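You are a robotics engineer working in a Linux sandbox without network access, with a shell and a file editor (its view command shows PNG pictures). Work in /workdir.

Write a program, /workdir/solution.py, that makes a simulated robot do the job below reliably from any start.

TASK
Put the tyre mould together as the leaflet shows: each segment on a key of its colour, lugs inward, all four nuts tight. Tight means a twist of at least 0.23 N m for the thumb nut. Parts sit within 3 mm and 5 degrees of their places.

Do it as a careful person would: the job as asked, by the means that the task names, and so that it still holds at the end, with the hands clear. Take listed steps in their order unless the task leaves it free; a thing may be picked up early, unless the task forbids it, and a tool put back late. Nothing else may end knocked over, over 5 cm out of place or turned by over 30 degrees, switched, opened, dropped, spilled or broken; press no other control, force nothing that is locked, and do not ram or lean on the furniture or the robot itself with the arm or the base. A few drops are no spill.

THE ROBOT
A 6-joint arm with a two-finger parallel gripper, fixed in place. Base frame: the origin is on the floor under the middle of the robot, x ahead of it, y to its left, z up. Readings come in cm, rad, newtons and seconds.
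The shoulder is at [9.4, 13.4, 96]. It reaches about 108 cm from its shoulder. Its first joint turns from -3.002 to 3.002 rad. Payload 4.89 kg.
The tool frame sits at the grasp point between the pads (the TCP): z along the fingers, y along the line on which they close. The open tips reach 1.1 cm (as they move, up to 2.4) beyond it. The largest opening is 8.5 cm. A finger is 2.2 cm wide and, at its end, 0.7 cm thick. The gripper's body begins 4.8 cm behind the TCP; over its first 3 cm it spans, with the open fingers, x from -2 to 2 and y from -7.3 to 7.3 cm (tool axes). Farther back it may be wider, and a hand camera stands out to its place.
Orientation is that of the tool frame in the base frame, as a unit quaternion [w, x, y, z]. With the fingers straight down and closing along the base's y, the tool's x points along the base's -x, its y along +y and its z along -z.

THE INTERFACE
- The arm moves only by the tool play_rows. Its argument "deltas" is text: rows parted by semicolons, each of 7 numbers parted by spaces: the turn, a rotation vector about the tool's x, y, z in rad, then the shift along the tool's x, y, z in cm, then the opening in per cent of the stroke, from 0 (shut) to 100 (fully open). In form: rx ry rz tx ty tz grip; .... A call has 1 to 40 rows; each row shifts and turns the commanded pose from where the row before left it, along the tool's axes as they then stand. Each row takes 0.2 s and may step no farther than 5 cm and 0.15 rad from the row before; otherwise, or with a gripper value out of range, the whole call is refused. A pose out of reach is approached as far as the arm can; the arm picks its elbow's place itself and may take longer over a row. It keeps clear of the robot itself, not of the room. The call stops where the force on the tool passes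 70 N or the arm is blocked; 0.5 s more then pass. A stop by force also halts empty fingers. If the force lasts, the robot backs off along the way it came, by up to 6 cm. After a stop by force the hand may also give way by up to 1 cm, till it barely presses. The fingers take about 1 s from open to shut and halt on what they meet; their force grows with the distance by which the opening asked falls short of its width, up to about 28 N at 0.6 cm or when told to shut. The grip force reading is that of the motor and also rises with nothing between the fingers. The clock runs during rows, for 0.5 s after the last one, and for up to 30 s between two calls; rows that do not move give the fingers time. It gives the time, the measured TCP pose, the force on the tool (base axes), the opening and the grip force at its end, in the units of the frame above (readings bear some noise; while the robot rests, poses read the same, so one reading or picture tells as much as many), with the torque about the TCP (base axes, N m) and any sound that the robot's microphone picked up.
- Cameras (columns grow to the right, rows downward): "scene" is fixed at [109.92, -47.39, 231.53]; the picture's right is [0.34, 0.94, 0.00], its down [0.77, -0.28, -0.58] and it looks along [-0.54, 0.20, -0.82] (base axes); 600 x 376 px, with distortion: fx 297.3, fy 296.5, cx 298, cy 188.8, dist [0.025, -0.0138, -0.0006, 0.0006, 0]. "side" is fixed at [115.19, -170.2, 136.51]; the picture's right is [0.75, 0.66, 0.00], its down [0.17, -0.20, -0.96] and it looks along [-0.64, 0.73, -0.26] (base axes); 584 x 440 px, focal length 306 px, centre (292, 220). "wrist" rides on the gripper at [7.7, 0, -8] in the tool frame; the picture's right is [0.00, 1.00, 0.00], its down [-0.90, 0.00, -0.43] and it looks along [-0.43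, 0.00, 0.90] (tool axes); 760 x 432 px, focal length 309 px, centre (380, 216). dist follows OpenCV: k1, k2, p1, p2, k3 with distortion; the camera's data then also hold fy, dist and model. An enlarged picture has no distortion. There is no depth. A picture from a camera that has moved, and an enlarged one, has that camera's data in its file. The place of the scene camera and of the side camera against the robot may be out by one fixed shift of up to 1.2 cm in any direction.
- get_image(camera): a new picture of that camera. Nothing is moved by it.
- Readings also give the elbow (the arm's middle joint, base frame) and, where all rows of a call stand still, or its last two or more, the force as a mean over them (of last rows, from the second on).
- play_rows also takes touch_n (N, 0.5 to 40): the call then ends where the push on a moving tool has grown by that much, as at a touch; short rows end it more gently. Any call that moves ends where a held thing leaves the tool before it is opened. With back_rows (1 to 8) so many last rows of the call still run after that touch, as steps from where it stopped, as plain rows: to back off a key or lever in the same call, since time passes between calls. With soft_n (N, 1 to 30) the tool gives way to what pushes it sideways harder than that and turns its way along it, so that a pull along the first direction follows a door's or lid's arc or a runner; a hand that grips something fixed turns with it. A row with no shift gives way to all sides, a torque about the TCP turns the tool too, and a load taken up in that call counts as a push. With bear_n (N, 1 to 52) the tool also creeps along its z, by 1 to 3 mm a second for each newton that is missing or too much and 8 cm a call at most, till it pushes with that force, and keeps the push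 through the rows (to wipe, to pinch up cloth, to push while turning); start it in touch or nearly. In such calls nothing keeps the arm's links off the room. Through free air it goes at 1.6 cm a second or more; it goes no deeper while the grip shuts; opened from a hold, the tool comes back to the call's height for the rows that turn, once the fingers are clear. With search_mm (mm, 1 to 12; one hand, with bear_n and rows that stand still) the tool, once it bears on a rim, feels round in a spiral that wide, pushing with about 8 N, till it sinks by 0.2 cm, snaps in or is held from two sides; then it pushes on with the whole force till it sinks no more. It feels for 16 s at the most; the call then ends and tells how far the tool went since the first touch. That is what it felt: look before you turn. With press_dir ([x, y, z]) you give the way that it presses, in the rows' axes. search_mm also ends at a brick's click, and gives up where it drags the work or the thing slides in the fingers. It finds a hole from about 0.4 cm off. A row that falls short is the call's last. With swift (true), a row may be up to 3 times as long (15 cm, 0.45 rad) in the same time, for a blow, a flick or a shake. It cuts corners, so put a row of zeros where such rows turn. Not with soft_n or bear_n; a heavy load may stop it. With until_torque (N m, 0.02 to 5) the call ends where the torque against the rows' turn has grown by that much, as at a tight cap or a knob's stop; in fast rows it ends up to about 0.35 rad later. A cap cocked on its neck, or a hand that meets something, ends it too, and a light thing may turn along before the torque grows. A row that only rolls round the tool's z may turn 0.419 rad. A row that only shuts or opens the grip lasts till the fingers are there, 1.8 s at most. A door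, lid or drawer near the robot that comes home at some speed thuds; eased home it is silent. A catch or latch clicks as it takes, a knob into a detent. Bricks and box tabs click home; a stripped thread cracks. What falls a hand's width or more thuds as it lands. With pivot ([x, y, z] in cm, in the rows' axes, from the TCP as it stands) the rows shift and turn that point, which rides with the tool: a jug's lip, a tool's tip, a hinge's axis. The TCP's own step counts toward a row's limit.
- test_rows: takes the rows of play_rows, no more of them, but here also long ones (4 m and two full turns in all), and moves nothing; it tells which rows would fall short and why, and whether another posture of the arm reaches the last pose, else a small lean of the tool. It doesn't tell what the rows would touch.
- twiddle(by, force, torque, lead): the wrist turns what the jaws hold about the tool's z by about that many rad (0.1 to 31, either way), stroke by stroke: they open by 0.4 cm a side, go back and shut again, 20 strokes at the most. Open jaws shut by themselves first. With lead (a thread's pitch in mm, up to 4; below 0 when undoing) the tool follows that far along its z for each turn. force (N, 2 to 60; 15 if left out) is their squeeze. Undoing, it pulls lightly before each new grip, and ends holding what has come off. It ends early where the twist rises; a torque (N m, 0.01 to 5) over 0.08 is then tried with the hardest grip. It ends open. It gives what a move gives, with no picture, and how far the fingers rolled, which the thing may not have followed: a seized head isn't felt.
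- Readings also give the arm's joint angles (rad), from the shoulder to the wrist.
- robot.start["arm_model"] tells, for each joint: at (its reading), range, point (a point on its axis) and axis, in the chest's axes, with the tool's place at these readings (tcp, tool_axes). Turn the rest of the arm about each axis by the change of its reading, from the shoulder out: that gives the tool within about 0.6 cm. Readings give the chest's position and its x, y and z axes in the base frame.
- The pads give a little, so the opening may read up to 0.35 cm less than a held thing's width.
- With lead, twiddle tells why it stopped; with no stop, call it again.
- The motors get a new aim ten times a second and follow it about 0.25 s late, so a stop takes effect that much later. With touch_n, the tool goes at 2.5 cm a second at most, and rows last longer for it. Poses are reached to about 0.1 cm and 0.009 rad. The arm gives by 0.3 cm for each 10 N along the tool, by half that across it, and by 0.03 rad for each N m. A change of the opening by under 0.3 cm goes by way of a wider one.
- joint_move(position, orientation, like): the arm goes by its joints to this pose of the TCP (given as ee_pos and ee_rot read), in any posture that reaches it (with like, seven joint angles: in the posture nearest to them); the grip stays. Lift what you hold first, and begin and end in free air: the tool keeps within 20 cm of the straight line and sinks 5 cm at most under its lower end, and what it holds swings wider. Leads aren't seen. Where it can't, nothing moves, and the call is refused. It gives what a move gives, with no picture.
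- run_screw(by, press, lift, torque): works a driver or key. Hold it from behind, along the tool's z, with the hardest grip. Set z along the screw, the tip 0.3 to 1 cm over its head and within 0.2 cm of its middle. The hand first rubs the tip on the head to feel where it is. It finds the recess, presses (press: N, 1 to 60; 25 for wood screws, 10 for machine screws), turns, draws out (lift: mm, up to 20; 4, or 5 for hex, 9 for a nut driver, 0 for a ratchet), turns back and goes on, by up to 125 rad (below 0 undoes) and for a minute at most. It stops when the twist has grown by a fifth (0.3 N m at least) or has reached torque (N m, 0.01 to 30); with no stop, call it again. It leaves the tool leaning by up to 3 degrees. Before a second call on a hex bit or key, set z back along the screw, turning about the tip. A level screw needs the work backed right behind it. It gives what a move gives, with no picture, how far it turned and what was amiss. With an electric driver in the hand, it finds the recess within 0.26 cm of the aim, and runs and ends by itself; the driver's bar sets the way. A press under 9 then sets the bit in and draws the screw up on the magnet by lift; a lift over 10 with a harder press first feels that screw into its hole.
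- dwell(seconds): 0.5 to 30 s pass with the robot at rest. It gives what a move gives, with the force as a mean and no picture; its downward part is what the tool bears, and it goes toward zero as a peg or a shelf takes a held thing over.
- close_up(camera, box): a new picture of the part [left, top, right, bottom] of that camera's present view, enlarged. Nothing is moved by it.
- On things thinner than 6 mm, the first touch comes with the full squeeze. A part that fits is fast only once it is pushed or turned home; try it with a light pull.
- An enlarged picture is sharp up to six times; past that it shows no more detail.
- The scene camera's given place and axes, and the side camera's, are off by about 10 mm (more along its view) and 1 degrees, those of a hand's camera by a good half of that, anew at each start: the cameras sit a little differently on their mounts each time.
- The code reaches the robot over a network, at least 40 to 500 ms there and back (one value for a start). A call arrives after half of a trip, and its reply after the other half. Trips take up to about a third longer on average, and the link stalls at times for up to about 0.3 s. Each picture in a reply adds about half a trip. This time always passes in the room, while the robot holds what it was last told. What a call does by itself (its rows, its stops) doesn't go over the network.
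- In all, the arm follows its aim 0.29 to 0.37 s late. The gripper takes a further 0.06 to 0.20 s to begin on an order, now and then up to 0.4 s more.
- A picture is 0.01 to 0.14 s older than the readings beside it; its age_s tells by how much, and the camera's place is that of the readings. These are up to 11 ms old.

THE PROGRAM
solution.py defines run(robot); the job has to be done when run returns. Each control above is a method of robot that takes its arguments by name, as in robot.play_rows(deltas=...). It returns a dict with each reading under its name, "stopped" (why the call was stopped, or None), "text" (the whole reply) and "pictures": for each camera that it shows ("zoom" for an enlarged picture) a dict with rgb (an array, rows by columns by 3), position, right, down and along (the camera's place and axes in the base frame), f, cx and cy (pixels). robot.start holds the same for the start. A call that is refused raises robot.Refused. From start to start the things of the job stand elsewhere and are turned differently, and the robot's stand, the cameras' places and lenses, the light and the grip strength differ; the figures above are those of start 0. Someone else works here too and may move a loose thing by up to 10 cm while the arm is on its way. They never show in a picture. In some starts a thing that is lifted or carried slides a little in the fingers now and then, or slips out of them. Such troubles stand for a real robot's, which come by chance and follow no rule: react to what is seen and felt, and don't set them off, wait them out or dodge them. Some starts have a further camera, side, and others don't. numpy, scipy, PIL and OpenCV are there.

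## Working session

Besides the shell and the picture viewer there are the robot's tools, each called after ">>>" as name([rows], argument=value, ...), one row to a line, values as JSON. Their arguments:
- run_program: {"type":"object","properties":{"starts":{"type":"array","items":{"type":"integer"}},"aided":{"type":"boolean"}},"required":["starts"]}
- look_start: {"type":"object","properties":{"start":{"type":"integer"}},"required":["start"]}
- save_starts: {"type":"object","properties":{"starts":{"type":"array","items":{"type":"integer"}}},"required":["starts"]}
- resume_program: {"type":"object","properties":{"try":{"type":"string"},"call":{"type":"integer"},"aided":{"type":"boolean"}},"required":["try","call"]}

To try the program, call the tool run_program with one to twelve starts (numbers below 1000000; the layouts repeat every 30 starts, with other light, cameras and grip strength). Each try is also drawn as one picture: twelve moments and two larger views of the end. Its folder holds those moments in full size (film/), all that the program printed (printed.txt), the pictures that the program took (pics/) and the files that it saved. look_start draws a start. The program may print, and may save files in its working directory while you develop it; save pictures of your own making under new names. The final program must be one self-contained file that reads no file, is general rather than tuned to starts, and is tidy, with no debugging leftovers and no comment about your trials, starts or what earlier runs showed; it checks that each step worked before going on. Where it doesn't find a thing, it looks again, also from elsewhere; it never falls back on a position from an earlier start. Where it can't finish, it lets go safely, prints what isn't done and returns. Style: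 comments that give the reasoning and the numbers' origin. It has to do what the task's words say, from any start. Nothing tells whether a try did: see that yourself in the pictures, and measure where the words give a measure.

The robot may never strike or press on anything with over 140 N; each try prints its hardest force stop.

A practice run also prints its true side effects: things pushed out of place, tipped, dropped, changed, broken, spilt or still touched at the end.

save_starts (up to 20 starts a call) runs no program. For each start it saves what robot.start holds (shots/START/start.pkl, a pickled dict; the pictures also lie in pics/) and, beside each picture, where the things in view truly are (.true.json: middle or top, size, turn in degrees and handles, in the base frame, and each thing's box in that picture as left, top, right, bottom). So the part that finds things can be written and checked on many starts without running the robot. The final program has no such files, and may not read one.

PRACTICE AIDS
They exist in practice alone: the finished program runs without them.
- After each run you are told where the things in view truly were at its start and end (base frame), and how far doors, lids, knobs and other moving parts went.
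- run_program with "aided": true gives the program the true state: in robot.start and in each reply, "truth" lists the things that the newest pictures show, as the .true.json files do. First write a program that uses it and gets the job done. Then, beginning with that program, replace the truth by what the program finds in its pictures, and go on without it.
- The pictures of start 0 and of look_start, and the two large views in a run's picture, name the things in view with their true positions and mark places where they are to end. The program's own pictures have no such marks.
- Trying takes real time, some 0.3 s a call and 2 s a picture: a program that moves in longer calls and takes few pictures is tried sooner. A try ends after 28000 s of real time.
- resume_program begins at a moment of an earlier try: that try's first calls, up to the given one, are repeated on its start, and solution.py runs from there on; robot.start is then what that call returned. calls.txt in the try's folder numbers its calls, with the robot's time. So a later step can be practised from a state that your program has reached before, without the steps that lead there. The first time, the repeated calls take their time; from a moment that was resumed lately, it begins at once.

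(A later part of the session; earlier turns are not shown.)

```bash
cd /workdir; ls; wc -l src/*.py; cat my/build.py; cat src/a_geom.py src/b_arm.py
```

```text
my
pics
runs
shots
solution.py
src
start0
   83 src/a_geom.py
  114 src/b_arm.py
  145 src/c_solid.py
   65 src/d_parts.py
  202 src/e_view.py
  176 src/f_detect.py
  117 src/g_grasp.py
  325 src/h_eyes.py
  444 src/i_job.py
   36 src/t_collect.py
   49 src/t_dev.py
    6 src/z_run.py
 1762 total
# usage: build.py final | dev [state.pkl] [script.py]
import sys,glob,base64,re
src=''.join(open(f).read() for f in sorted(glob.glob('/workdir/src/[a-s]_*.py')))
if sys.argv[1]=='final':
    src=''.join(l for l in src.splitlines(True) if not l.rstrip().endswith('#dbg'))+open('/workdir/src/z_run.py').read()
else:
    st=[a for a in sys.argv[2:] if a.endswith('.pkl')]; sc=[a for a in sys.argv[2:] if a.endswith('.py')]
    src+=open('/workdir/src/t_dev.py').read()+'STATE=%r\nSCRIPT=%r\n'%(base64.b64encode(open(st[0],'rb').read()) if st else None,open(sc[0]).read() if sc else None)
open('/workdir/solution.py','w').write(src); compile(src,'solution.py','exec')
from collections import namedtuple
from functools import cached_property, lru_cache
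from itertools import combinations

import cv2
import numpy as np
from scipy import ndimage
from scipy.optimize import least_squares
from scipy.spatial import ConvexHull
from scipy.spatial.transform import Rotation

# ----------------------------------------------------------------------------------------
# Geometry. Lengths are cm, angles rad; a pose is a 4 x 4 matrix.
# ----------------------------------------------------------------------------------------
X, Y, Z = np.eye(3)
FINGERS_DOWN = np.diag([-1.0, 1.0, -1.0])


def rot(vector):
    return Rotation.from_rotvec(vector).as_matrix()


def rotvec(R):
    return Rotation.from_matrix(R).as_rotvec()


def pose(position=(0, 0, 0), R=np.eye(3)):
    T = np.eye(4)
    T[:3, :3], T[:3, 3] = R, position
    return T


def inv(T):
    return pose(-T[:3, :3].T @ T[:3, 3], T[:3, :3].T)


def apply(T, points):
    return np.asarray(points) @ T[:3, :3].T + T[:3, 3]


def shifted(T, by):
    return pose(T[:3, 3] + by, T[:3, :3])


def norm(v):
    return np.linalg.norm(v, axis=-1)


def unit(v):
    return v / np.maximum(norm(v), 1e-9)[..., None]


def heading(angle):
    return np.stack([np.cos(angle), np.sin(angle), 0 * angle], -1)


def azimuth(v):
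    return np.arctan2(v[..., 1], v[..., 0])


def wrap(angle, period=2 * np.pi):
    return (angle + period / 2) % period - period / 2


def swing(a, b):
    """Rotation vector of the shortest turn from unit vector a to unit vector b."""
    axis = np.cross(a, b)
    return unit(axis) * np.arctan2(norm(axis), a @ b)


def tilt(T):
    """Angle between a pose's z and the vertical."""
    return np.arccos(np.clip(T[2, 2], -1, 1))


def hand(yaw, pitch=0.0):
    """Tool axes: fingers down, then pitched toward the heading 'yaw', away from the camera."""
    return rot(yaw * Z) @ FINGERS_DOWN @ rot(-pitch * Y)


def fingertip(gap):
    """How far the tips reach past the TCP: they swing on 5.75 cm links, from 1.1 to 2.4 cm."""
    return np.sqrt(5.75 ** 2 - (gap / 2 - 0.55) ** 2) - 3.32


# ----------------------------------------------------------------------------------------
# The arm
# ----------------------------------------------------------------------------------------
STROKE = 8.5
# Link lengths, from the points in the robot's arm_model.
UPPER_ARM, FOREARM, SIDE_OFFSET, WRIST_LINK, WRIST_TO_TCP = 42.5, 39.2, 13.4, 10.0, 24.2


class Trouble(Exception):
    """A step did not go as planned; 'where' is the spot that needs another look."""

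    def __init__(self, text, where=None):
        super().__init__(text)
        self.where = where


class Arm:
    """Turns poses into rows. Rows are relative to the commanded pose, so that is tracked here."""

    def __init__(self, robot):
        self.robot = robot
        self.reading = robot.start
        self.aim = self.pose
        self.gap = STROKE
        self.base = np.array(robot.start["chest position"]) + robot.start["arm_model"]["point"][0]

    @property
    def pose(self):
        w, x, y, z = self.reading["ee_rot"]
        return pose(self.reading["ee_pos"], Rotation.from_quat([x, y, z, w]).as_matrix())

    def joints(self, T):
        """First and last joint angle, the share of the arm's length in use, the wrist's bend, and its lowest joint."""
        z = T[:3, 2]
        wrist = T[:3, 3] - WRIST_TO_TCP * z - self.base
        first = azimuth(wrist) - np.arcsin(min(1.0, SIDE_OFFSET / norm(wrist[:2])))
        across = heading(first + np.pi / 2)
        outward = unit(np.cross(z, across))
        forearm_end = wrist - WRIST_LINK * outward
        stretch = norm(forearm_end - SIDE_OFFSET * across) / (UPPER_ARM + FOREARM)
        last = np.arctan2(T[:3, 1] @ outward, -T[:3, 0] @ outward)
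        return first, last, stretch, norm(np.cross(z, across)), self.base[2] + min(wrist[2], forearm_end[2])

    def reaches(self, T):
        """True if T lies inside the last joint's range and clear of the arm's singular postures."""
        _, last, stretch, bend, _ = self.joints(T)
        return abs(last) < 2.85 and 0.25 < stretch < 0.99 and bend > 0.45

    def lean_and_yaw(self, T):
        """Splits an orientation so that blending two of them never crosses the last joint's stop."""
        lean = swing(-Z, T[:3, 2])
        yaw = azimuth(-(rot(-lean) @ T[:3, 0]))
        first, last = self.joints(T)[:2]
        return np.append(lean, first - last + wrap(yaw - first + last))

    def path(self, goals, step=4.8, turn=0.145, eased=False):
        """Poses along straight lines through the goals, at most a step and a turn apart.

        Eased, each line begins and ends at rest, so that nothing is jerked out of the fingers."""
        poses, start = [], self.aim
        for goal in goals:
            a, b = self.lean_and_yaw(start), self.lean_and_yaw(goal)
            angle = norm(b[:3] - a[:3]) + abs(b[3] - a[3])
            rows = max(norm(goal[:3, 3] - start[:3, 3]) / step, angle / turn)
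            count = int(max(np.pi / 2 * rows, 4 * np.sqrt(rows)) if eased else rows) + 1
            shares = np.arange(1, count + 1) / count
            for share in (1 - np.cos(np.pi * shares)) / 2 if eased else shares:
                c = a + share * (b - a)
                poses.append(pose(start[:3, 3] + share * (goal[:3, 3] - start[:3, 3]), rot(c[:3]) @ hand(c[3])))
            start = goal
        return poses

    def play(self, poses, **options):
        """Plays one row a pose. Returns why the arm stopped short, or None."""
        for first in range(0, len(poses), 40):
            chunk = [self.aim] + poses[first:first + 40]
            steps = [inv(a) @ b for a, b in zip(chunk, chunk[1:])]
            grip = 100 * np.clip(self.gap / STROKE, 0, 1)
            rows = [" ".join("%.5f" % v for v in (*rotvec(s[:3, :3]), *s[:3, 3], grip)) for s in steps]
            self.reading = self.robot.play_rows(deltas="; ".join(rows), **options)
            self.aim = chunk[-1]
            if self.reading["stopped"]:
                self.aim = self.pose if "measured" in self.reading["stopped"] else self.nearest(chunk)
                return self.reading["stopped"]
        return None

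    def nearest(self, poses):
        """Where on the rows' line the tool has stopped: that is where the robot leaves its aim."""
        between = [shifted(a @ pose(R=rot(share * rotvec(a[:3, :3].T @ b[:3, :3]))), share * (b[:3, 3] - a[:3, 3]))
                   for a, b in zip(poses, poses[1:]) for share in np.linspace(0, 1, 41)]
        here = self.pose
        return min(between, key=lambda T: norm(T[:3, 3] - here[:3, 3]) + 3 * np.linalg.norm(T[:3, :3] - here[:3, :3]))

    def move(self, *goals, step=4.8, turn=0.145, eased=False, **options):
        return self.play(self.path(goals, step, turn, eased), **options)

    def settle(self, goal, up=Z):
        """Comes down on a pose in free air, in short steps that each tell how far the aim has drifted.

        The joints stick and slip by about 0.07 cm, so only a share of each miss is believed."""
        for above, share in ((0.9, 0.4), (0.6, 0.5), (0.3, 0.35), (0.0, 0.25)):
            stopped = self.move(shifted(goal, above * up), step=1.0, touch_n=10)
            if stopped:
                return stopped
            miss = inv(self.aim) @ self.pose
            self.aim = self.aim @ pose(share * miss[:3, 3], rot(0.05 * rotvec(miss[:3, :3])))
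        return None

    def grip(self, gap):
        self.gap = gap
        self.play([self.aim])
        return self.reading["finger_gap"]
```

```bash
cd /workdir; cat src/c_solid.py src/d_parts.py
```

```text
# ----------------------------------------------------------------------------------------
# Models of the parts: edges to match in pictures, skin points for colour and for clearance
# ----------------------------------------------------------------------------------------
GREY, RED, BLUE, COPPER, BRASS, BLACK, WOOD, BOARD, TAKEN = range(9)
CREASE = np.cos(0.35)  # faces that meet at more than 20 degrees show a line


def spread(a, b, spacing):
    """Points at the middles of equal steps from a to b."""
    count = max(1, int(round(norm(b - a) / spacing)))
    return a + (np.arange(count)[:, None] + 0.5) / count * (b - a)


class Solid:
    """A rigid part, built up from turned and convex pieces."""

    def __init__(self, name, spacing):
        self.name, self.spacing = name, spacing
        self.edge_rows, self.skin_rows, self.pieces = [], [], []
        self.outlines = {}
        self.round = False

    def add_edge(self, points, along, normal_a, normal_b, sharp):
        columns = np.broadcast_arrays(points, along, normal_a, normal_b)
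        self.edge_rows.append(np.hstack([*columns, np.full((len(columns[0]), 1), sharp)]))

    def add_skin(self, points, normal, colour):
        self.skin_rows.append(np.hstack([*np.broadcast_arrays(points, normal), np.full((len(points), 1), colour)]))

    def lathe(self, profile, colour, at=(0, 0, 0), span=np.pi):
        """Turns an anticlockwise (radius, height) polygon about z, from -span to span."""
        profile, at = np.array(profile, float), np.array(at, float)
        ahead = np.roll(profile, -1, 0)
        ways = unit(ahead - profile)
        normals = ways[:, ::-1] * [1, -1]

        def lift(rz, angle):
            return rz[..., :1] * heading(angle) + rz[..., 1:] * Z

        def around(radius, spacing):
            count = max(int(2 * span * radius / spacing), int(2 * span))
            return ((np.arange(count) + 0.5) / count * 2 - 1) * span

        for p, q, way, normal, before in zip(profile, ahead, ways, normals, np.roll(normals, 1, 0)):
            if p[0] > 0 and normal @ before < CREASE:
                a = around(p[0], self.spacing)
                self.add_edge(at + lift(p, a), heading(a + np.pi / 2), lift(before, a), lift(normal, a), True)
            if p[0] == 0 and q[0] == 0:
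                continue
            for s in spread(p, q, self.spacing):
                if abs(normal[0]) > 0.5:
                    a = around(1, 0.09)
                    half = (a[1] - a[0]) / 2
                    self.add_edge(at + lift(s, a), lift(way, a), lift(normal, a - half), lift(normal, a + half), False)
                if span < np.pi:
                    for end in np.array([[-span], [span]]):
                        cap = heading(end + np.sign(end) * np.pi / 2)
                        self.add_edge(at + lift(s, end), lift(way, end), lift(normal, end), cap, True)
            for s in spread(p, q, 1.5 * self.spacing):
                a = around(s[0], 1.5 * self.spacing)
                self.add_skin(at + lift(s, a), lift(normal, a), colour)

        def contains(points):
            d = points - at
            r, z = np.hypot(d[:, 0], d[:, 1]), d[:, 2]
            inside = np.zeros(len(d), bool)
            for (r0, z0), (r1, z1) in zip(profile, ahead):
                if z0 != z1:
                    inside ^= ((z0 > z) != (z1 > z)) & (r < r0 + (z - z0) * (r1 - r0) / (z1 - z0))
            return inside & (np.abs(azimuth(d)) <= span)

        self.pieces.append(contains)

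    def block(self, corners, colour):
        """Adds the convex hull of some corners."""
        hull = ConvexHull(corners)
        for i, (triangle, plane) in enumerate(zip(hull.simplices, hull.equations)):
            a, b, c = hull.points[triangle]
            for k, j in enumerate(hull.neighbors[i]):
                bend = plane[:3] @ hull.equations[j, :3]
                if j > i and bend < 0.999:
                    p, q = hull.points[np.delete(triangle, k)]
                    self.add_edge(spread(p, q, self.spacing), unit(q - p), plane[:3], hull.equations[j, :3],
                                  bend < CREASE)
            count = int(norm(np.cross(b - a, c - a)) / (2 * self.spacing) ** 2) + 1
            weights = np.random.default_rng(i).dirichlet([1.5] * 3, count)
            self.add_skin(weights @ [a, b, c], plane[:3], colour)

        def contains(points):
            inside = np.all((points > hull.min_bound) & (points < hull.max_bound), 1)
            inside[inside] = (points[inside] @ hull.equations[:, :3].T + hull.equations[:, 3]).max(1) < 0
            return inside

        self.pieces.append(contains)

    def line(self, corners, normal):
        """A line drawn on a face: a label's border, or the mouth of a slot or hole."""
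        for p, q in zip(corners, corners[1:]):
            self.add_edge(spread(p, q, self.spacing / 2), unit(q - p), normal, normal, True)

    def finish(self, middle):
        """Moves the origin to 'middle' and tabulates which space the part fills."""
        self.middle = np.array(middle, float)
        edges, skin = np.vstack(self.edge_rows), np.vstack(self.skin_rows)
        self.edge_points = edges[:, :3] - middle
        self.edge_ways, self.normal_a, self.normal_b = edges[:, 3:6], edges[:, 6:9], edges[:, 9:12]
        self.sharp = edges[:, 12] > 0
        self.skin, self.skin_normals, self.colours = skin[:, :3] - middle, skin[:, 3:6], skin[:, 6].astype(int)
        self.cloud = np.vstack([self.edge_points[self.sharp], self.skin])
        self.radius = norm(self.cloud).max()
        self.voxel = max(0.06, self.radius / 110)
        self.corner = self.cloud.min(0) - 0.3
        axes = [np.arange(lo, hi + 0.3, self.voxel) for lo, hi in zip(self.corner, self.cloud.max(0))]
        cells = np.stack(np.meshgrid(*axes, indexing="ij"), -1)
        filled = np.any([piece(cells.reshape(-1, 3) + middle) for piece in self.pieces], 0)
        # One layer is peeled off, so that a point on the surface never hides itself.
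        self.filled = ndimage.binary_erosion(filled.reshape(cells.shape[:3]))
        self.shell = cells[filled.reshape(self.filled.shape) & ~self.filled]
        self.bulk = np.random.default_rng(0).choice(cells[self.filled], 400)
        return self

    def holds(self, points):
        cells = np.clip(((points - self.corner) / self.voxel + 0.5).astype(int), 0, np.array(self.filled.shape) - 1)
        return self.filled[cells[..., 0], cells[..., 1], cells[..., 2]]

    def hides(self, points, eye):
        """Which points the part hides from an eye; all in its own frame."""
        steps = np.arange(0.1, 2 * self.radius, max(0.12, self.radius / 30))
        return self.holds(points[:, None] + unit(eye - points)[:, None] * steps[:, None]).any(1)

    def outline(self, eye, fineness=18):
        """Edge points, their directions and the skin's indices that an eye (in the part's frame) sees."""
        key = (fineness, *np.round(np.append(unit(eye), np.log(norm(eye)) / 4) * fineness))
        if key not in self.outlines:
            rays = eye - self.edge_points
            a, b = (rays * self.normal_a).sum(1) > 0, (rays * self.normal_b).sum(1) > 0
            edges = np.flatnonzero(np.where(self.sharp, a | b, a ^ b))
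            edges = edges[~self.hides(self.edge_points[edges], eye)]
            skin = np.flatnonzero((unit(eye - self.skin) * self.skin_normals).sum(1) > 0.3)
            skin = skin[~self.hides(self.skin[skin], eye)]
            self.outlines[key] = edges, skin
        edges, skin = self.outlines[key]
        return self.edge_points[edges], self.edge_ways[edges], skin


def turned(name, profile, colour, spacing):
    part = Solid(name, spacing)
    part.lathe(profile, colour)
    part.round = True
    return part.finish((0, 0, max(z for _, z in profile) / 2))


def make_segment(name, colour, lugs, lug_swing, crest, root):
    part = Solid(name, 0.3)
    span = np.radians(22.3)
    part.lathe([(6.5, 0), (8.8, 0), (8.8, 4.1), (8.5, 4.4), (6.5, 4.4)], GREY, span=span)
    for middle in lugs:
        for end in (0.8, 3.85):
            corners = [r * heading(np.radians(middle + lean + side * width / 2)) + z * Z
                       for r, width in ((6.0, crest), (6.55, root))
                       for z, lean in ((end, lug_swing), (2.3, -lug_swing)) for side in (-1, 1)]
            part.block(corners, GREY)
    label = np.array([(x, y, 4.41) for x, y in ((6.8, -0.7), (8.3, -0.7), (8.3, 0.7), (6.8, 0.7), (6.8, -0.7))])
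    part.line(label, Z)
    part.skin_rows = [rows[(rows[:, 2] < 4.39) | (np.abs(rows[:, 1]) > 0.8)] for rows in part.skin_rows]
    part.add_skin(np.array([(x, y, 4.41) for x in (7.15, 7.55, 7.95) for y in (-0.35, 0, 0.35)]), Z, colour)
    for x, normal in ((6.49, -X), (8.79, X)):
        part.line(np.array([(x, -0.43, 0), (x, -0.43, 0.55), (x, 0.43, 0.55), (x, 0.43, 0)]), normal)
    return part.finish((7.55, 0, 2.2))


def make_bed():
    part = Solid("bed", 0.5)
    part.block([(x * half, y * half, z) for x in (-1, 1) for y in (-1, 1)
                for half, z in ((11, -1.8), (11, -0.1), (10.9, 0))], GREY)
    part.lathe([(0, 0), (0.8, 0), (0.8, 3.8), (0.6, 4.0), (0, 4.0)], GREY)
    key = np.array([(x, s * y, z) for x in (6.55, 8.8) for s in (-1, 1) for y, z in ((0.4, 0), (0.4, 0.35), (0.25, 0.5))])
    for k in range(8):
        part.block(key @ rot(k * np.pi / 4 * Z).T, (RED, BLUE)[k % 2])
    for stud in STUDS:
        part.lathe([(0, 0), (0.4, 0), (0.4, 6.9), (0.3, 7.0), (0, 7.0)], GREY, at=stud)
    return part.finish((0, 0, 0))


def make_upper_plate():
    part = Solid("upper plate", 0.5)
    part.lathe([(0, 0), (8.4, 0), (8.4, 0.6), (2.0, 0.6), (2.0, 2.5), (1.9, 2.6), (0, 2.6)], GREY)
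    circle = heading(np.linspace(0, 2 * np.pi, 25))
    for radius in (5.92, 6.4):
        part.line(radius * heading(np.linspace(0, 2 * np.pi, 61)) + 0.6 * Z, Z)
    for stud in STUDS:
        rim = np.vstack([stud + 1.2 * circle, 0.6 * stud + 1.2 * circle])
        part.block(np.vstack([rim, rim + 0.6 * Z]), GREY)
        part.line(stud + 0.48 * circle + 0.6 * Z, Z)
    return part.finish((0, 0, 1.3))


STUDS = 11.4 * heading((np.arange(4) + 0.5) * np.pi / 2)
BED, UPPER = make_bed(), make_upper_plate()
COARSE = make_segment("coarse segment", RED, (-11, 11), 4.5, 5.5, 9.3)
FINE = make_segment("fine segment", BLUE, (-14.8, 0, 14.8), 3.3, 3.7, 5.8)
LOWER = turned("lower plate", [(0.8, 0), (6.47, 0), (6.4, 0.65), (2.42, 0.75), (2.33, 2.2), (0.8, 2.2)], GREY, 0.3)
CORE = turned("bead core", [(0.98, 0), (2.5, 0), (2.7, 0.2), (2.7, 2.0), (2.5, 2.2), (0.98, 2.2), (0.83, 2.05),
                            (0.83, 0.15)], BRASS, 0.25)
RING = turned("closing ring", [(9.13, 0), (10.03, 0), (10.03, 2.4), (9.13, 2.4), (8.85, 2.0), (8.85, 0.4)], BLACK, 0.6)
BUSH = turned("bush", [(0.53, 0), (0.9, 0), (0.9, 4.4), (0.53, 4.4), (0.44, 4.3), (0.44, 0.1)], COPPER, 0.17)
NUT = turned("thumb nut", [(0.43, 0), (0.92, 0), (0.92, 0.8), (1.3, 0.8), (1.39, 0.9), (1.39, 1.88), (1.3, 2.0),
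                           (0.43, 2.0)], GREY, 0.17)
```

```bash
cd /workdir; cat src/e_view.py src/f_detect.py
```

```text
# ----------------------------------------------------------------------------------------
# Pictures
# ----------------------------------------------------------------------------------------
# The hand camera's stated place on the tool; how far it really is off is calibrated.
CAMERA = pose((7.7, 0, -8), np.array([(0, 1, 0), (-0.903, 0, -0.4296), (-0.4296, 0, 0.903)]).T)
WIDTH, HEIGHT, FOCAL = 760, 432, 309.3


def finger_size(up, gap):
    """Half the width, and the thickness, of a finger with its links, so far up from its tip."""
    # It is 0.8 cm thick at its tip and 1.35 cm behind that; its knuckle stands out by 3.1 cm.
    return np.interp(up, (3.5, 4.5), (1.1, 2.0)), np.interp(up, (0.5, 0.7, 5.0, 9.0), (0.8, 1.35, 3.2, 7.3 - gap / 2))


def finger_clearance(points, gap):
    """Rough distance of points (tool frame) from the fingers and their links; below 0 is inside."""
    x, out = np.abs(points[..., 0]), np.abs(points[..., 1]) - gap / 2
    up = fingertip(gap) - points[..., 2]
    half_width, thick = finger_size(up, gap)
    inner = np.interp(up, (4.5, 4.8 + fingertip(gap)), (0.0, -gap / 2 - 1))
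    return np.max([x - half_width, out - thick, inner - out, -up], 0)


def chroma(rgb):
    """Log ratios red/green and green/blue, and log brightness: light and colour cast only shift these."""
    logs = np.log(rgb + 10)
    return np.stack([logs[..., 0] - logs[..., 1], logs[..., 1] - logs[..., 2], logs.mean(-1)], -1)


class View:
    """A picture from the hand camera."""
    OFFSETS = np.arange(-7, 8, dtype=np.float32)

    def __init__(self, picture, gap, mount, grey):
        self.source = picture, gap, mount, grey  # a twentieth of the memory that the view comes to need
        self.rgb = np.asarray(picture["rgb"], np.float32)
        self.focal, self.centre = picture["f"], np.array([picture["cx"], picture["cy"]])
        axes = np.stack([picture["right"], picture["down"], picture["along"]], 1)
        self.stated = pose(picture["position"], Rotation.from_matrix(axes).as_matrix())
        self.tool = self.stated @ inv(CAMERA)
        self.gap, self.grey, self.levels = gap, grey, {}
        # Depth of the things already known. It takes the points behind it; with no margin, all in its outline.
        self.known, self.margin = np.full((HEIGHT, WIDTH), 1e3, np.float32), -0.8
        self.set_mount(mount)

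    def set_mount(self, mount):
        self.camera = self.stated @ mount
        self.eye, self.to_camera = self.camera[:3, 3], inv(self.camera)

    @cached_property
    def gripper(self):
        """Depth of the gripper on a coarse grid, to tell which points it hides."""
        v, u = np.mgrid[4:HEIGHT:8, 4:WIDTH:8]
        rays = np.dstack([(np.dstack([u, v]) - self.centre) / self.focal, np.ones(u.shape)])
        depths = np.arange(3.0, 17.0, 0.35)
        hit = finger_clearance(apply(inv(self.tool) @ self.camera, rays[:, :, None] * depths[:, None]), self.gap) < 0.1
        return ndimage.minimum_filter(np.where(hit.any(2), depths[hit.argmax(2)], np.inf), 3)

    def project(self, points):
        local = apply(self.to_camera, points)
        depth = np.maximum(local[..., 2], 1e-3)
        return local[..., :2] * (self.focal / depth)[..., None] + self.centre, depth

    def shows(self, uv, depth):
        u, v = uv[..., 0], uv[..., 1]
        framed = (u > 3) & (u < WIDTH - 3) & (v > 3) & (v < HEIGHT - 3)
        return framed & (depth < self.gripper[(v * framed).astype(int) // 8, (u * framed).astype(int) // 8])

    def pixels(self, points):
        """Rows and columns of points, whether the picture shows them, and whether a known thing has taken them."""
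        uv, depth = self.project(points)
        seen = self.shows(uv, depth)
        v, u = (uv[..., 1] * seen).astype(int), (uv[..., 0] * seen).astype(int)
        return v, u, seen, self.known[v, u] < depth + self.margin

    def claim(self, things):
        """Marks things in the picture, so that their edges and colours speak for nothing else."""
        for thing in things:
            uv, depth = self.project(thing.cloud)
            layer = np.full_like(self.known, 1e3)
            for k in np.argsort(-depth):
                if depth[k] > 3 and np.abs(uv[k] - (WIDTH / 2, HEIGHT / 2)).max() < WIDTH:
                    cv2.circle(layer, uv[k].astype(int), int(thing.solid.spacing * self.focal / depth[k]) + 1, depth[k], -1)
            self.known = np.minimum(self.known, layer)
        return self

    def colours_at(self, points):
        v, u, seen, taken = self.pixels(points)
        return np.where(taken, TAKEN, self.colours[v, u]), seen

    @cached_property
    def colours(self):
        """Each pixel's colour class. The limits lie between the materials' values against the bed's grey."""
        a, b, light = np.moveaxis(chroma(cv2.GaussianBlur(self.rgb, (0, 0), 0.7)) - self.grey, -1, 0)
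        return np.select([(a > 0.33) & (b < 0.22), (b < -0.38) & (light > -0.55), (b > 0.2) & (b - 1.5 * a > 0.2),
                          (b > 0.44) & (a > 0.22) | (light < -0.55) & (b > 0.1), light < -0.6,
                          (a > 0.11) & (b > 0.21), (a < -0.14) & (b < -0.13) & (light < 0.2)],
                         [RED, BLUE, BRASS, COPPER, BLACK, WOOD, BOARD], GREY).astype(np.uint8)

    @cached_property
    def field(self):
        """For each of 8 directions, how near each pixel is to an edge across that direction (0 to 1)."""
        gx, gy = self.gradients(int(self.focal > 1.2 * FOCAL))
        xx, xy, yy = (gx * gx).sum(2), (gx * gy).sum(2), (gy * gy).sum(2)
        layers = []
        for c, s, _ in heading(np.arange(8) * np.pi / 8).astype(np.float32):
            power = c * c * xx + 2 * c * s * xy + s * s * yy
            strength = power / (3 + power) * (power / (xx + yy + 1e-6)) ** 6
            layers.append(cv2.resize(cv2.GaussianBlur(cv2.dilate(strength, np.ones((3, 3))), (0, 0), 1.0), (WIDTH, HEIGHT)))
        return np.array(layers, np.float16)

    def gradients(self, level):
        """Colour gradients of the picture shrunk by 2 ** level, in units of what counts as an edge."""
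        if level not in self.levels:
            small = cv2.resize(self.rgb, None, fx=0.5 ** level, fy=0.5 ** level, interpolation=cv2.INTER_AREA)
            small = cv2.GaussianBlur(small, (0, 0), 0.8)
            gx, gy = (cv2.Sobel(small, cv2.CV_32F, k, 1 - k, scale=1 / 8) for k in (1, 0))
            size = np.sqrt((gx ** 2 + gy ** 2).sum(2))
            # An edge must stand out from the grain, and by 2.5 % from the brightness around it.
            floor = np.maximum(2.5 * np.median(size), 0.025 * cv2.blur(norm(small), (5, 5)))[..., None] + 0.3
            self.levels[level] = gx / floor, gy / floor
        return self.levels[level]

    def match(self, points, ways, reach):
        """Looks across each model edge for picture edges within about 'reach' cm.

        Returns the points in sight, how each would move across its edge in the picture (per cm
        of motion), how far it should move (cm), and how strong the evidence for that is."""
        uv, depth = self.project(points)
        along = self.project(points + 0.01 * ways)[0] - uv
        _, _, seen, taken = self.pixels(points)
        seen &= ~taken & (norm(along) > 0.003 * self.focal / depth)
        if seen.sum() < 3:
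            return None
        points, uv, depth, across = points[seen], uv[seen], depth[seen], unit(along[seen])[:, ::-1] * [1, -1]
        scale = self.focal / np.median(depth)
        level = int(np.clip(np.log2(reach * scale / 1.3), 0, 3))
        sigma = np.clip(reach * scale / 2 ** level, 0.9, 3.5)
        at = (uv / 2 ** level - 0.5)[:, None] + across[:, None] * self.OFFSETS[:, None]
        gx, gy = (cv2.remap(g, at.astype(np.float32), None, cv2.INTER_LINEAR) for g in self.gradients(level))
        nx, ny = across[:, :1, None], across[:, 1:, None]
        power, total = ((gx * nx + gy * ny) ** 2).sum(2), (gx ** 2 + gy ** 2).sum(2) + 1e-6
        size = np.sqrt(power)
        left, middle, right = size[:, :-2], size[:, 1:-1], size[:, 2:]
        peak = (middle > left) & (middle >= right)
        offsets = self.OFFSETS[1:-1] + peak * (right - left) / np.maximum(2 * (2 * middle - left - right), 1e-6)
        strength = (power / (1 + power) * (power / total) ** 6)[:, 1:-1]
        votes = peak * strength * np.exp(-0.5 * (offsets / sigma) ** 2)
        pixel = 2 ** level * depth / self.focal
        error = (votes * offsets).sum(1) / (votes.sum(1) + 1e-9) * pixel
        motion = np.column_stack([across, -(across * (uv - self.centre)).sum(1) / self.focal]) @ self.camera[:3, :3].T
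        return points, motion, error, votes.max(1), sigma * pixel


# Rounds of a fit: from a seed within about 0.4 cm, and from a pose known to about 0.15 cm.
WIDE_FIT = (0.4, 0.3, 0.25, 0.2, 0.15, 0.1, 0.07, 0.05, 0.04, 0.03, 0.03)
CLOSE_FIT = WIDE_FIT[4:]


def matches(views, solid, T, reach):
    for view in views:
        points, ways, _ = solid.outline(apply(inv(T), view.eye))
        found = view.match(apply(T, points), ways @ T[:3, :3].T, reach)
        if found:
            yield view, *found


def fit(views, solid, T, reaches, slack=(1.0, 1.0, 1.0, 0.3, 0.3, 0.3), axes=np.eye(3), prior=None):
    """Draws a pose onto the pictures' edges, looking less far at each round.

    'slack' is how far (cm and rad, along and about the axes) it may stray from the prior.
    Returns the pose and the share of the model's edges that were found."""
    prior = T if prior is None else prior
    frame = np.kron(np.eye(2), axes)
    stiffness = frame @ np.diag(np.array(slack, float) ** -2) @ frame.T
    score = 0.0
    for reach in reaches:
        H = stiffness.copy()
        g = stiffness @ np.append(prior[:3, 3] - T[:3, 3], rotvec(prior[:3, :3] @ T[:3, :3].T))
        found = []
        for _, points, motion, error, votes, sigma in matches(views, solid, T, reach):
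            J = np.hstack([motion, np.cross(points - T[:3, 3], motion)])
            # Neighbouring points err together, so each counts as a third of a measurement.
            weighted = J.T * (votes / sigma ** 2 / 3)
            H, g = H + weighted @ J, g + weighted @ error
            found.append(votes)
        if not found:
            return T, 0.0
        step = np.linalg.solve(H, g)
        T = pose(T[:3, 3] + step[:3], rot(step[3:]) @ T[:3, :3])
        score = np.concatenate(found).sum() / (sum(map(len, found)) + 10)
    return T, score


def measure(views, solid, T, tight, loose, axes=np.eye(3)):
    """Fits a pose near to what is expected, unless a freer fit shows clearly more of the part's edges."""
    best, score = fit(views, solid, T, WIDE_FIT, tight, axes)
    starts = [T] + [shifted(T, side * slack * axis) for slack, axis in zip(loose, axes.T) for side in (-1, 1) if score < 0.4]
    free, free_score = max((fit(views, solid, start, WIDE_FIT, loose, axes) for start in starts), key=lambda pair: pair[1])
    return (free, free_score) if free_score > score + 0.04 else (best, score)


# ----------------------------------------------------------------------------------------
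# Finding parts
# ----------------------------------------------------------------------------------------
# How well a pixel's class (columns, GREY to TAKEN) suits a part's colour (rows, GREY to BLACK).
SUITS = np.array([[1.0, 0.3, 0.3, 0.3, 0.0, 0.5, 0.0, 0.0, 0.0],
                  [0.0, 1.0, 0.0, 0.2, 0.0, 0.0, 0.0, 0.0, 0.0],
                  [0.0, 0.0, 1.0, 0.0, 0.0, 0.2, 0.0, 0.3, 0.0],
                  [0.2, 0.8, 0.0, 1.0, 0.8, 0.8, 0.3, 0.0, 0.0],
                  [0.0, 0.0, 0.0, 0.4, 1.0, 0.2, 0.0, 0.0, 0.0],
                  [0.3, 0.0, 0.0, 0.3, 0.0, 1.0, 0.0, 0.0, 0.0]])
CELL = 0.3

# The ways each part can lie: its own direction that points up, and the headings to try.
ANY_HEADING, ONE_HEADING = np.arange(30) * np.pi / 15, [0.0]
SEGMENT_RESTS = [(Z, ANY_HEADING), (X, ANY_HEADING), (-X, ANY_HEADING)]
RESTS = {RING: [(Z, ONE_HEADING)],
         UPPER: [(Z, np.arange(24) * np.pi / 48)],
         LOWER: [(Z, ONE_HEADING)],
         CORE: [(Z, ONE_HEADING), (X, ANY_HEADING[:15])],
         COARSE: SEGMENT_RESTS,
         FINE: SEGMENT_RESTS,
         BUSH: [(Z, ONE_HEADING), (X, ANY_HEADING[:15]), (unit(X + 0.7 * Z), ANY_HEADING), (unit(X + 3 * Z), ANY_HEADING[::2])],
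         NUT: [(Z, ONE_HEADING), (-Z, ONE_HEADING), (X, ANY_HEADING[::2]), (unit(X + 3 * Z), ANY_HEADING[::4])]}



def any_rests(solid):
    """Ways of lying about 25 degrees apart, for a part that leans on something."""
    ups = [np.sin(slope) * heading(np.array(angle)) + np.cos(slope) * Z for slope in np.radians(np.arange(0, 181, 22.5))
           for angle in np.linspace(0, 2 * np.pi, 1 if solid.round else int(12 * np.sin(slope)) + 1, endpoint=False)]
    return [(up, ANY_HEADING[::2]) for up in ups if up[2] > (0.6 if solid.radius > 6 else -2)]


def resting_on(up):
    """A turn that makes a part's direction 'up' point upward."""
    return rot(swing(up, Z)) if up[2] > -0.999 else rot(np.pi * X)


class Thing:
    def __init__(self, solid, T, score=1.0):
        self.solid, self.T, self.score = solid, T, score

    @property
    def position(self):
        return self.T[:3, 3]

    @property
    def cloud(self):
        return apply(self.T, self.solid.cloud)

    def resembles(self, other):
        axes = (self.T[:3, :3] * other.T[:3, :3]).sum(0)[2 if self.solid.round else 0:]
        return self.solid is other.solid and norm(self.position - other.position) < 1.5 and axes.min() > 0.85

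    def overlaps(self, other):
        return any(a.solid.holds(apply(inv(a.T) @ b.T, b.solid.bulk)).mean() > 0.12
                   for a, b in ((self, other), (other, self)))


def evidence(views, solid, R, positions, edges=True):
    """For a part turned by R, at each position: the share of its edges, and of its colours, that the views show."""
    centre, sums = positions.mean(0), np.zeros((3, 2, len(positions)))
    for view in views:
        points, ways, skin = solid.outline((view.eye - centre) @ R, 4)
        # Bare metal mirrors the bench in its sides, so only its upper faces tell its colour.
        label = np.isin(solid.colours[skin], (RED, BLUE))
        plain = ~label & ((solid.colours[skin] != GREY) | (solid.skin_normals[skin] @ R[2] > 0.6))
        for k, chosen in ((1, skin[plain]), (2, skin[label])):
            chosen = chosen[::len(chosen) // 20 + 1]
            found, seen = view.colours_at(positions[:, None] + solid.skin[chosen] @ R.T)
            sums[k] += (SUITS[solid.colours[chosen], found] * seen).sum(1), seen.sum(1)
        if edges:
            every = len(points) // 60 + 1
            points, ways = points[::every] @ R.T, ways[::every] @ R.T
            along = view.project(centre + points + 0.01 * ways)[0] - view.project(centre + points)[0]
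            layer = np.round(azimuth(along) * 8 / np.pi + 4).astype(int) % 8
            v, u, seen, taken = view.pixels(positions[:, None] + points)
            sums[0] += (view.field[layer, v, u] * (seen & ~taken)).sum(1), seen.sum(1)
    label = (sums[2, 0] + 4) / (sums[2, 1] + 5)
    return sums[0, 0] / (sums[0, 1] + 20), sums[1, 0] / (sums[1, 1] + 1) * (0.4 + 0.6 * label)


def judge(views, solid, T, reach=0.08):
    """How well a pose is borne out: the share of edges found (0 to about 0.8), less for wrong colours."""
    votes = np.concatenate([np.zeros(20)] + [found[4] for found in matches(views, solid, T, reach)])
    return votes.mean() * evidence(views, solid, T[:3, :3], T[None, :3, 3], False)[1][0]


def best_views(views, point, count=4):
    """The views that see a point from nearest overhead."""
    seeing = [view for view in views if view.pixels(point + 1.5 * np.array([X, -X, Y, -Y]))[2].sum() >= 2]
    return sorted(seeing, key=lambda view: -unit(view.eye - point)[2])[:count]


def colour_counts(views, points):
    """For each point, how many views see it in each colour class."""
    counts = np.zeros((*points.shape[:-1], TAKEN + 1), np.float32)
    for view in views:
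        found, seen = view.colours_at(points)
        counts += (found[..., None] == np.arange(TAKEN + 1)) & seen[..., None]
    return counts


def grown(mask, radius):
    return ndimage.distance_transform_edt(~mask) <= radius / CELL if mask.any() else mask


def opened(mask, radius):
    """What is left of a mask of cells where a disc of that radius fits into it."""
    return grown(ndimage.distance_transform_edt(mask) > radius / CELL, radius)


def likely_cells(views, solid, R, cells, allowed):
    """Cells round which a part's upper side would have its colour in most views."""
    level = np.median(solid.skin[solid.skin_normals @ R[2] > 0.6] @ R[2])
    radius = {RING: 9.6, UPPER: 7.0, LOWER: 5.0, CORE: 1.0}.get(solid, 0.6)
    counts, needed = np.zeros((*allowed.shape, TAKEN + 1), np.float32), grown(allowed, radius + CELL)
    counts[needed] = colour_counts(views, cells[needed] + level * Z)
    size = int(radius / CELL + 0.5)
    circle = cv2.circle(np.zeros((2 * size + 1,) * 2, np.float32), (size, size), size, 1)
    suits, seen = (cv2.filter2D(counts @ weights.astype(np.float32), -1, circle / circle.sum())
                   for weights in (SUITS[np.bincount(solid.colours).argmax()], np.ones(TAKEN + 1)))
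    return allowed & (suits > 0.55 * seen) & (seen > 0.8)


def find_seeds(views, solid, rests, cells, allowed, relief):
    """Rough poses, best first, of a part that rests on the relief over an allowed cell."""
    seeds, floor = [], relief.under(cells, 1)
    for up, headings in rests:
        rest = resting_on(up)
        likely = likely_cells(views, solid, rest, floor + (0.2 - (solid.cloud @ up).min()) * Z, allowed)
        patches, _ = ndimage.label(likely)
        rows, columns = np.nonzero(likely)
        tiles = patches[likely] * 10000 + rows // 40 * 100 + columns // 40
        for tile in np.unique(tiles):
            spots = cells[likely][tiles == tile]
            near = best_views(views, spots.mean(0) + 2 * Z)
            for angle in headings if near and len(spots) > 2 else ():
                R = rot(angle * Z) @ rest
                positions = relief.resting(solid.cloud[::len(solid.cloud) // 80] @ R.T, spots)
                positions = np.vstack([positions + lift * Z for lift in (-0.45, 0, 0.45)])
                scores = np.prod(evidence(near, solid, R, positions), 0)
                for _ in range(3):
                    best = scores.argmax()
                    seeds.append((scores[best], pose(positions[best], R)))
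                    scores[norm(positions - positions[best]) < max(2, solid.radius)] = 0
    return [T for score, T in sorted(seeds, key=lambda seed: -seed[0]) if score > 0.12]


def follow_up(views, solid, seeds, per_place):
    """Fits the best seeds; several at each place, since one may have the part the wrong way round."""
    found, tried = [], []
    for T in seeds:
        rivals = [other for other in tried if norm(other.position - T[:3, 3]) < 0.7 * solid.radius]
        if len(rivals) >= per_place or any(Thing(solid, T).resembles(other) for other in rivals):
            continue
        tried.append(Thing(solid, T))
        near = best_views(views, T[:3, 3])
        scale = 1.5 if solid.radius > 3 else 1
        T, _ = fit(near, solid, T, scale * np.array([0.3, 0.3, 0.25, 0.2, 0.2, 0.15, 0.15, 0.1, 0.1, 0.07, 0.05, 0.05]))
        found.append(Thing(solid, T, judge(near, solid, T)))
        if len(found) >= 5 * per_place:
            break
    return found


def choose(candidates, wanted, least):
    """The best candidates that do not stand in each other's place, at most as many of a kind as are wanted."""
    chosen = []
    for thing in sorted(candidates, key=lambda thing: -thing.score):
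        if (thing.score > least and sum(other.solid is thing.solid for other in chosen) < wanted[thing.solid]
                and not any(thing.overlaps(other) for other in chosen)):
            chosen.append(thing)
    return chosen
```

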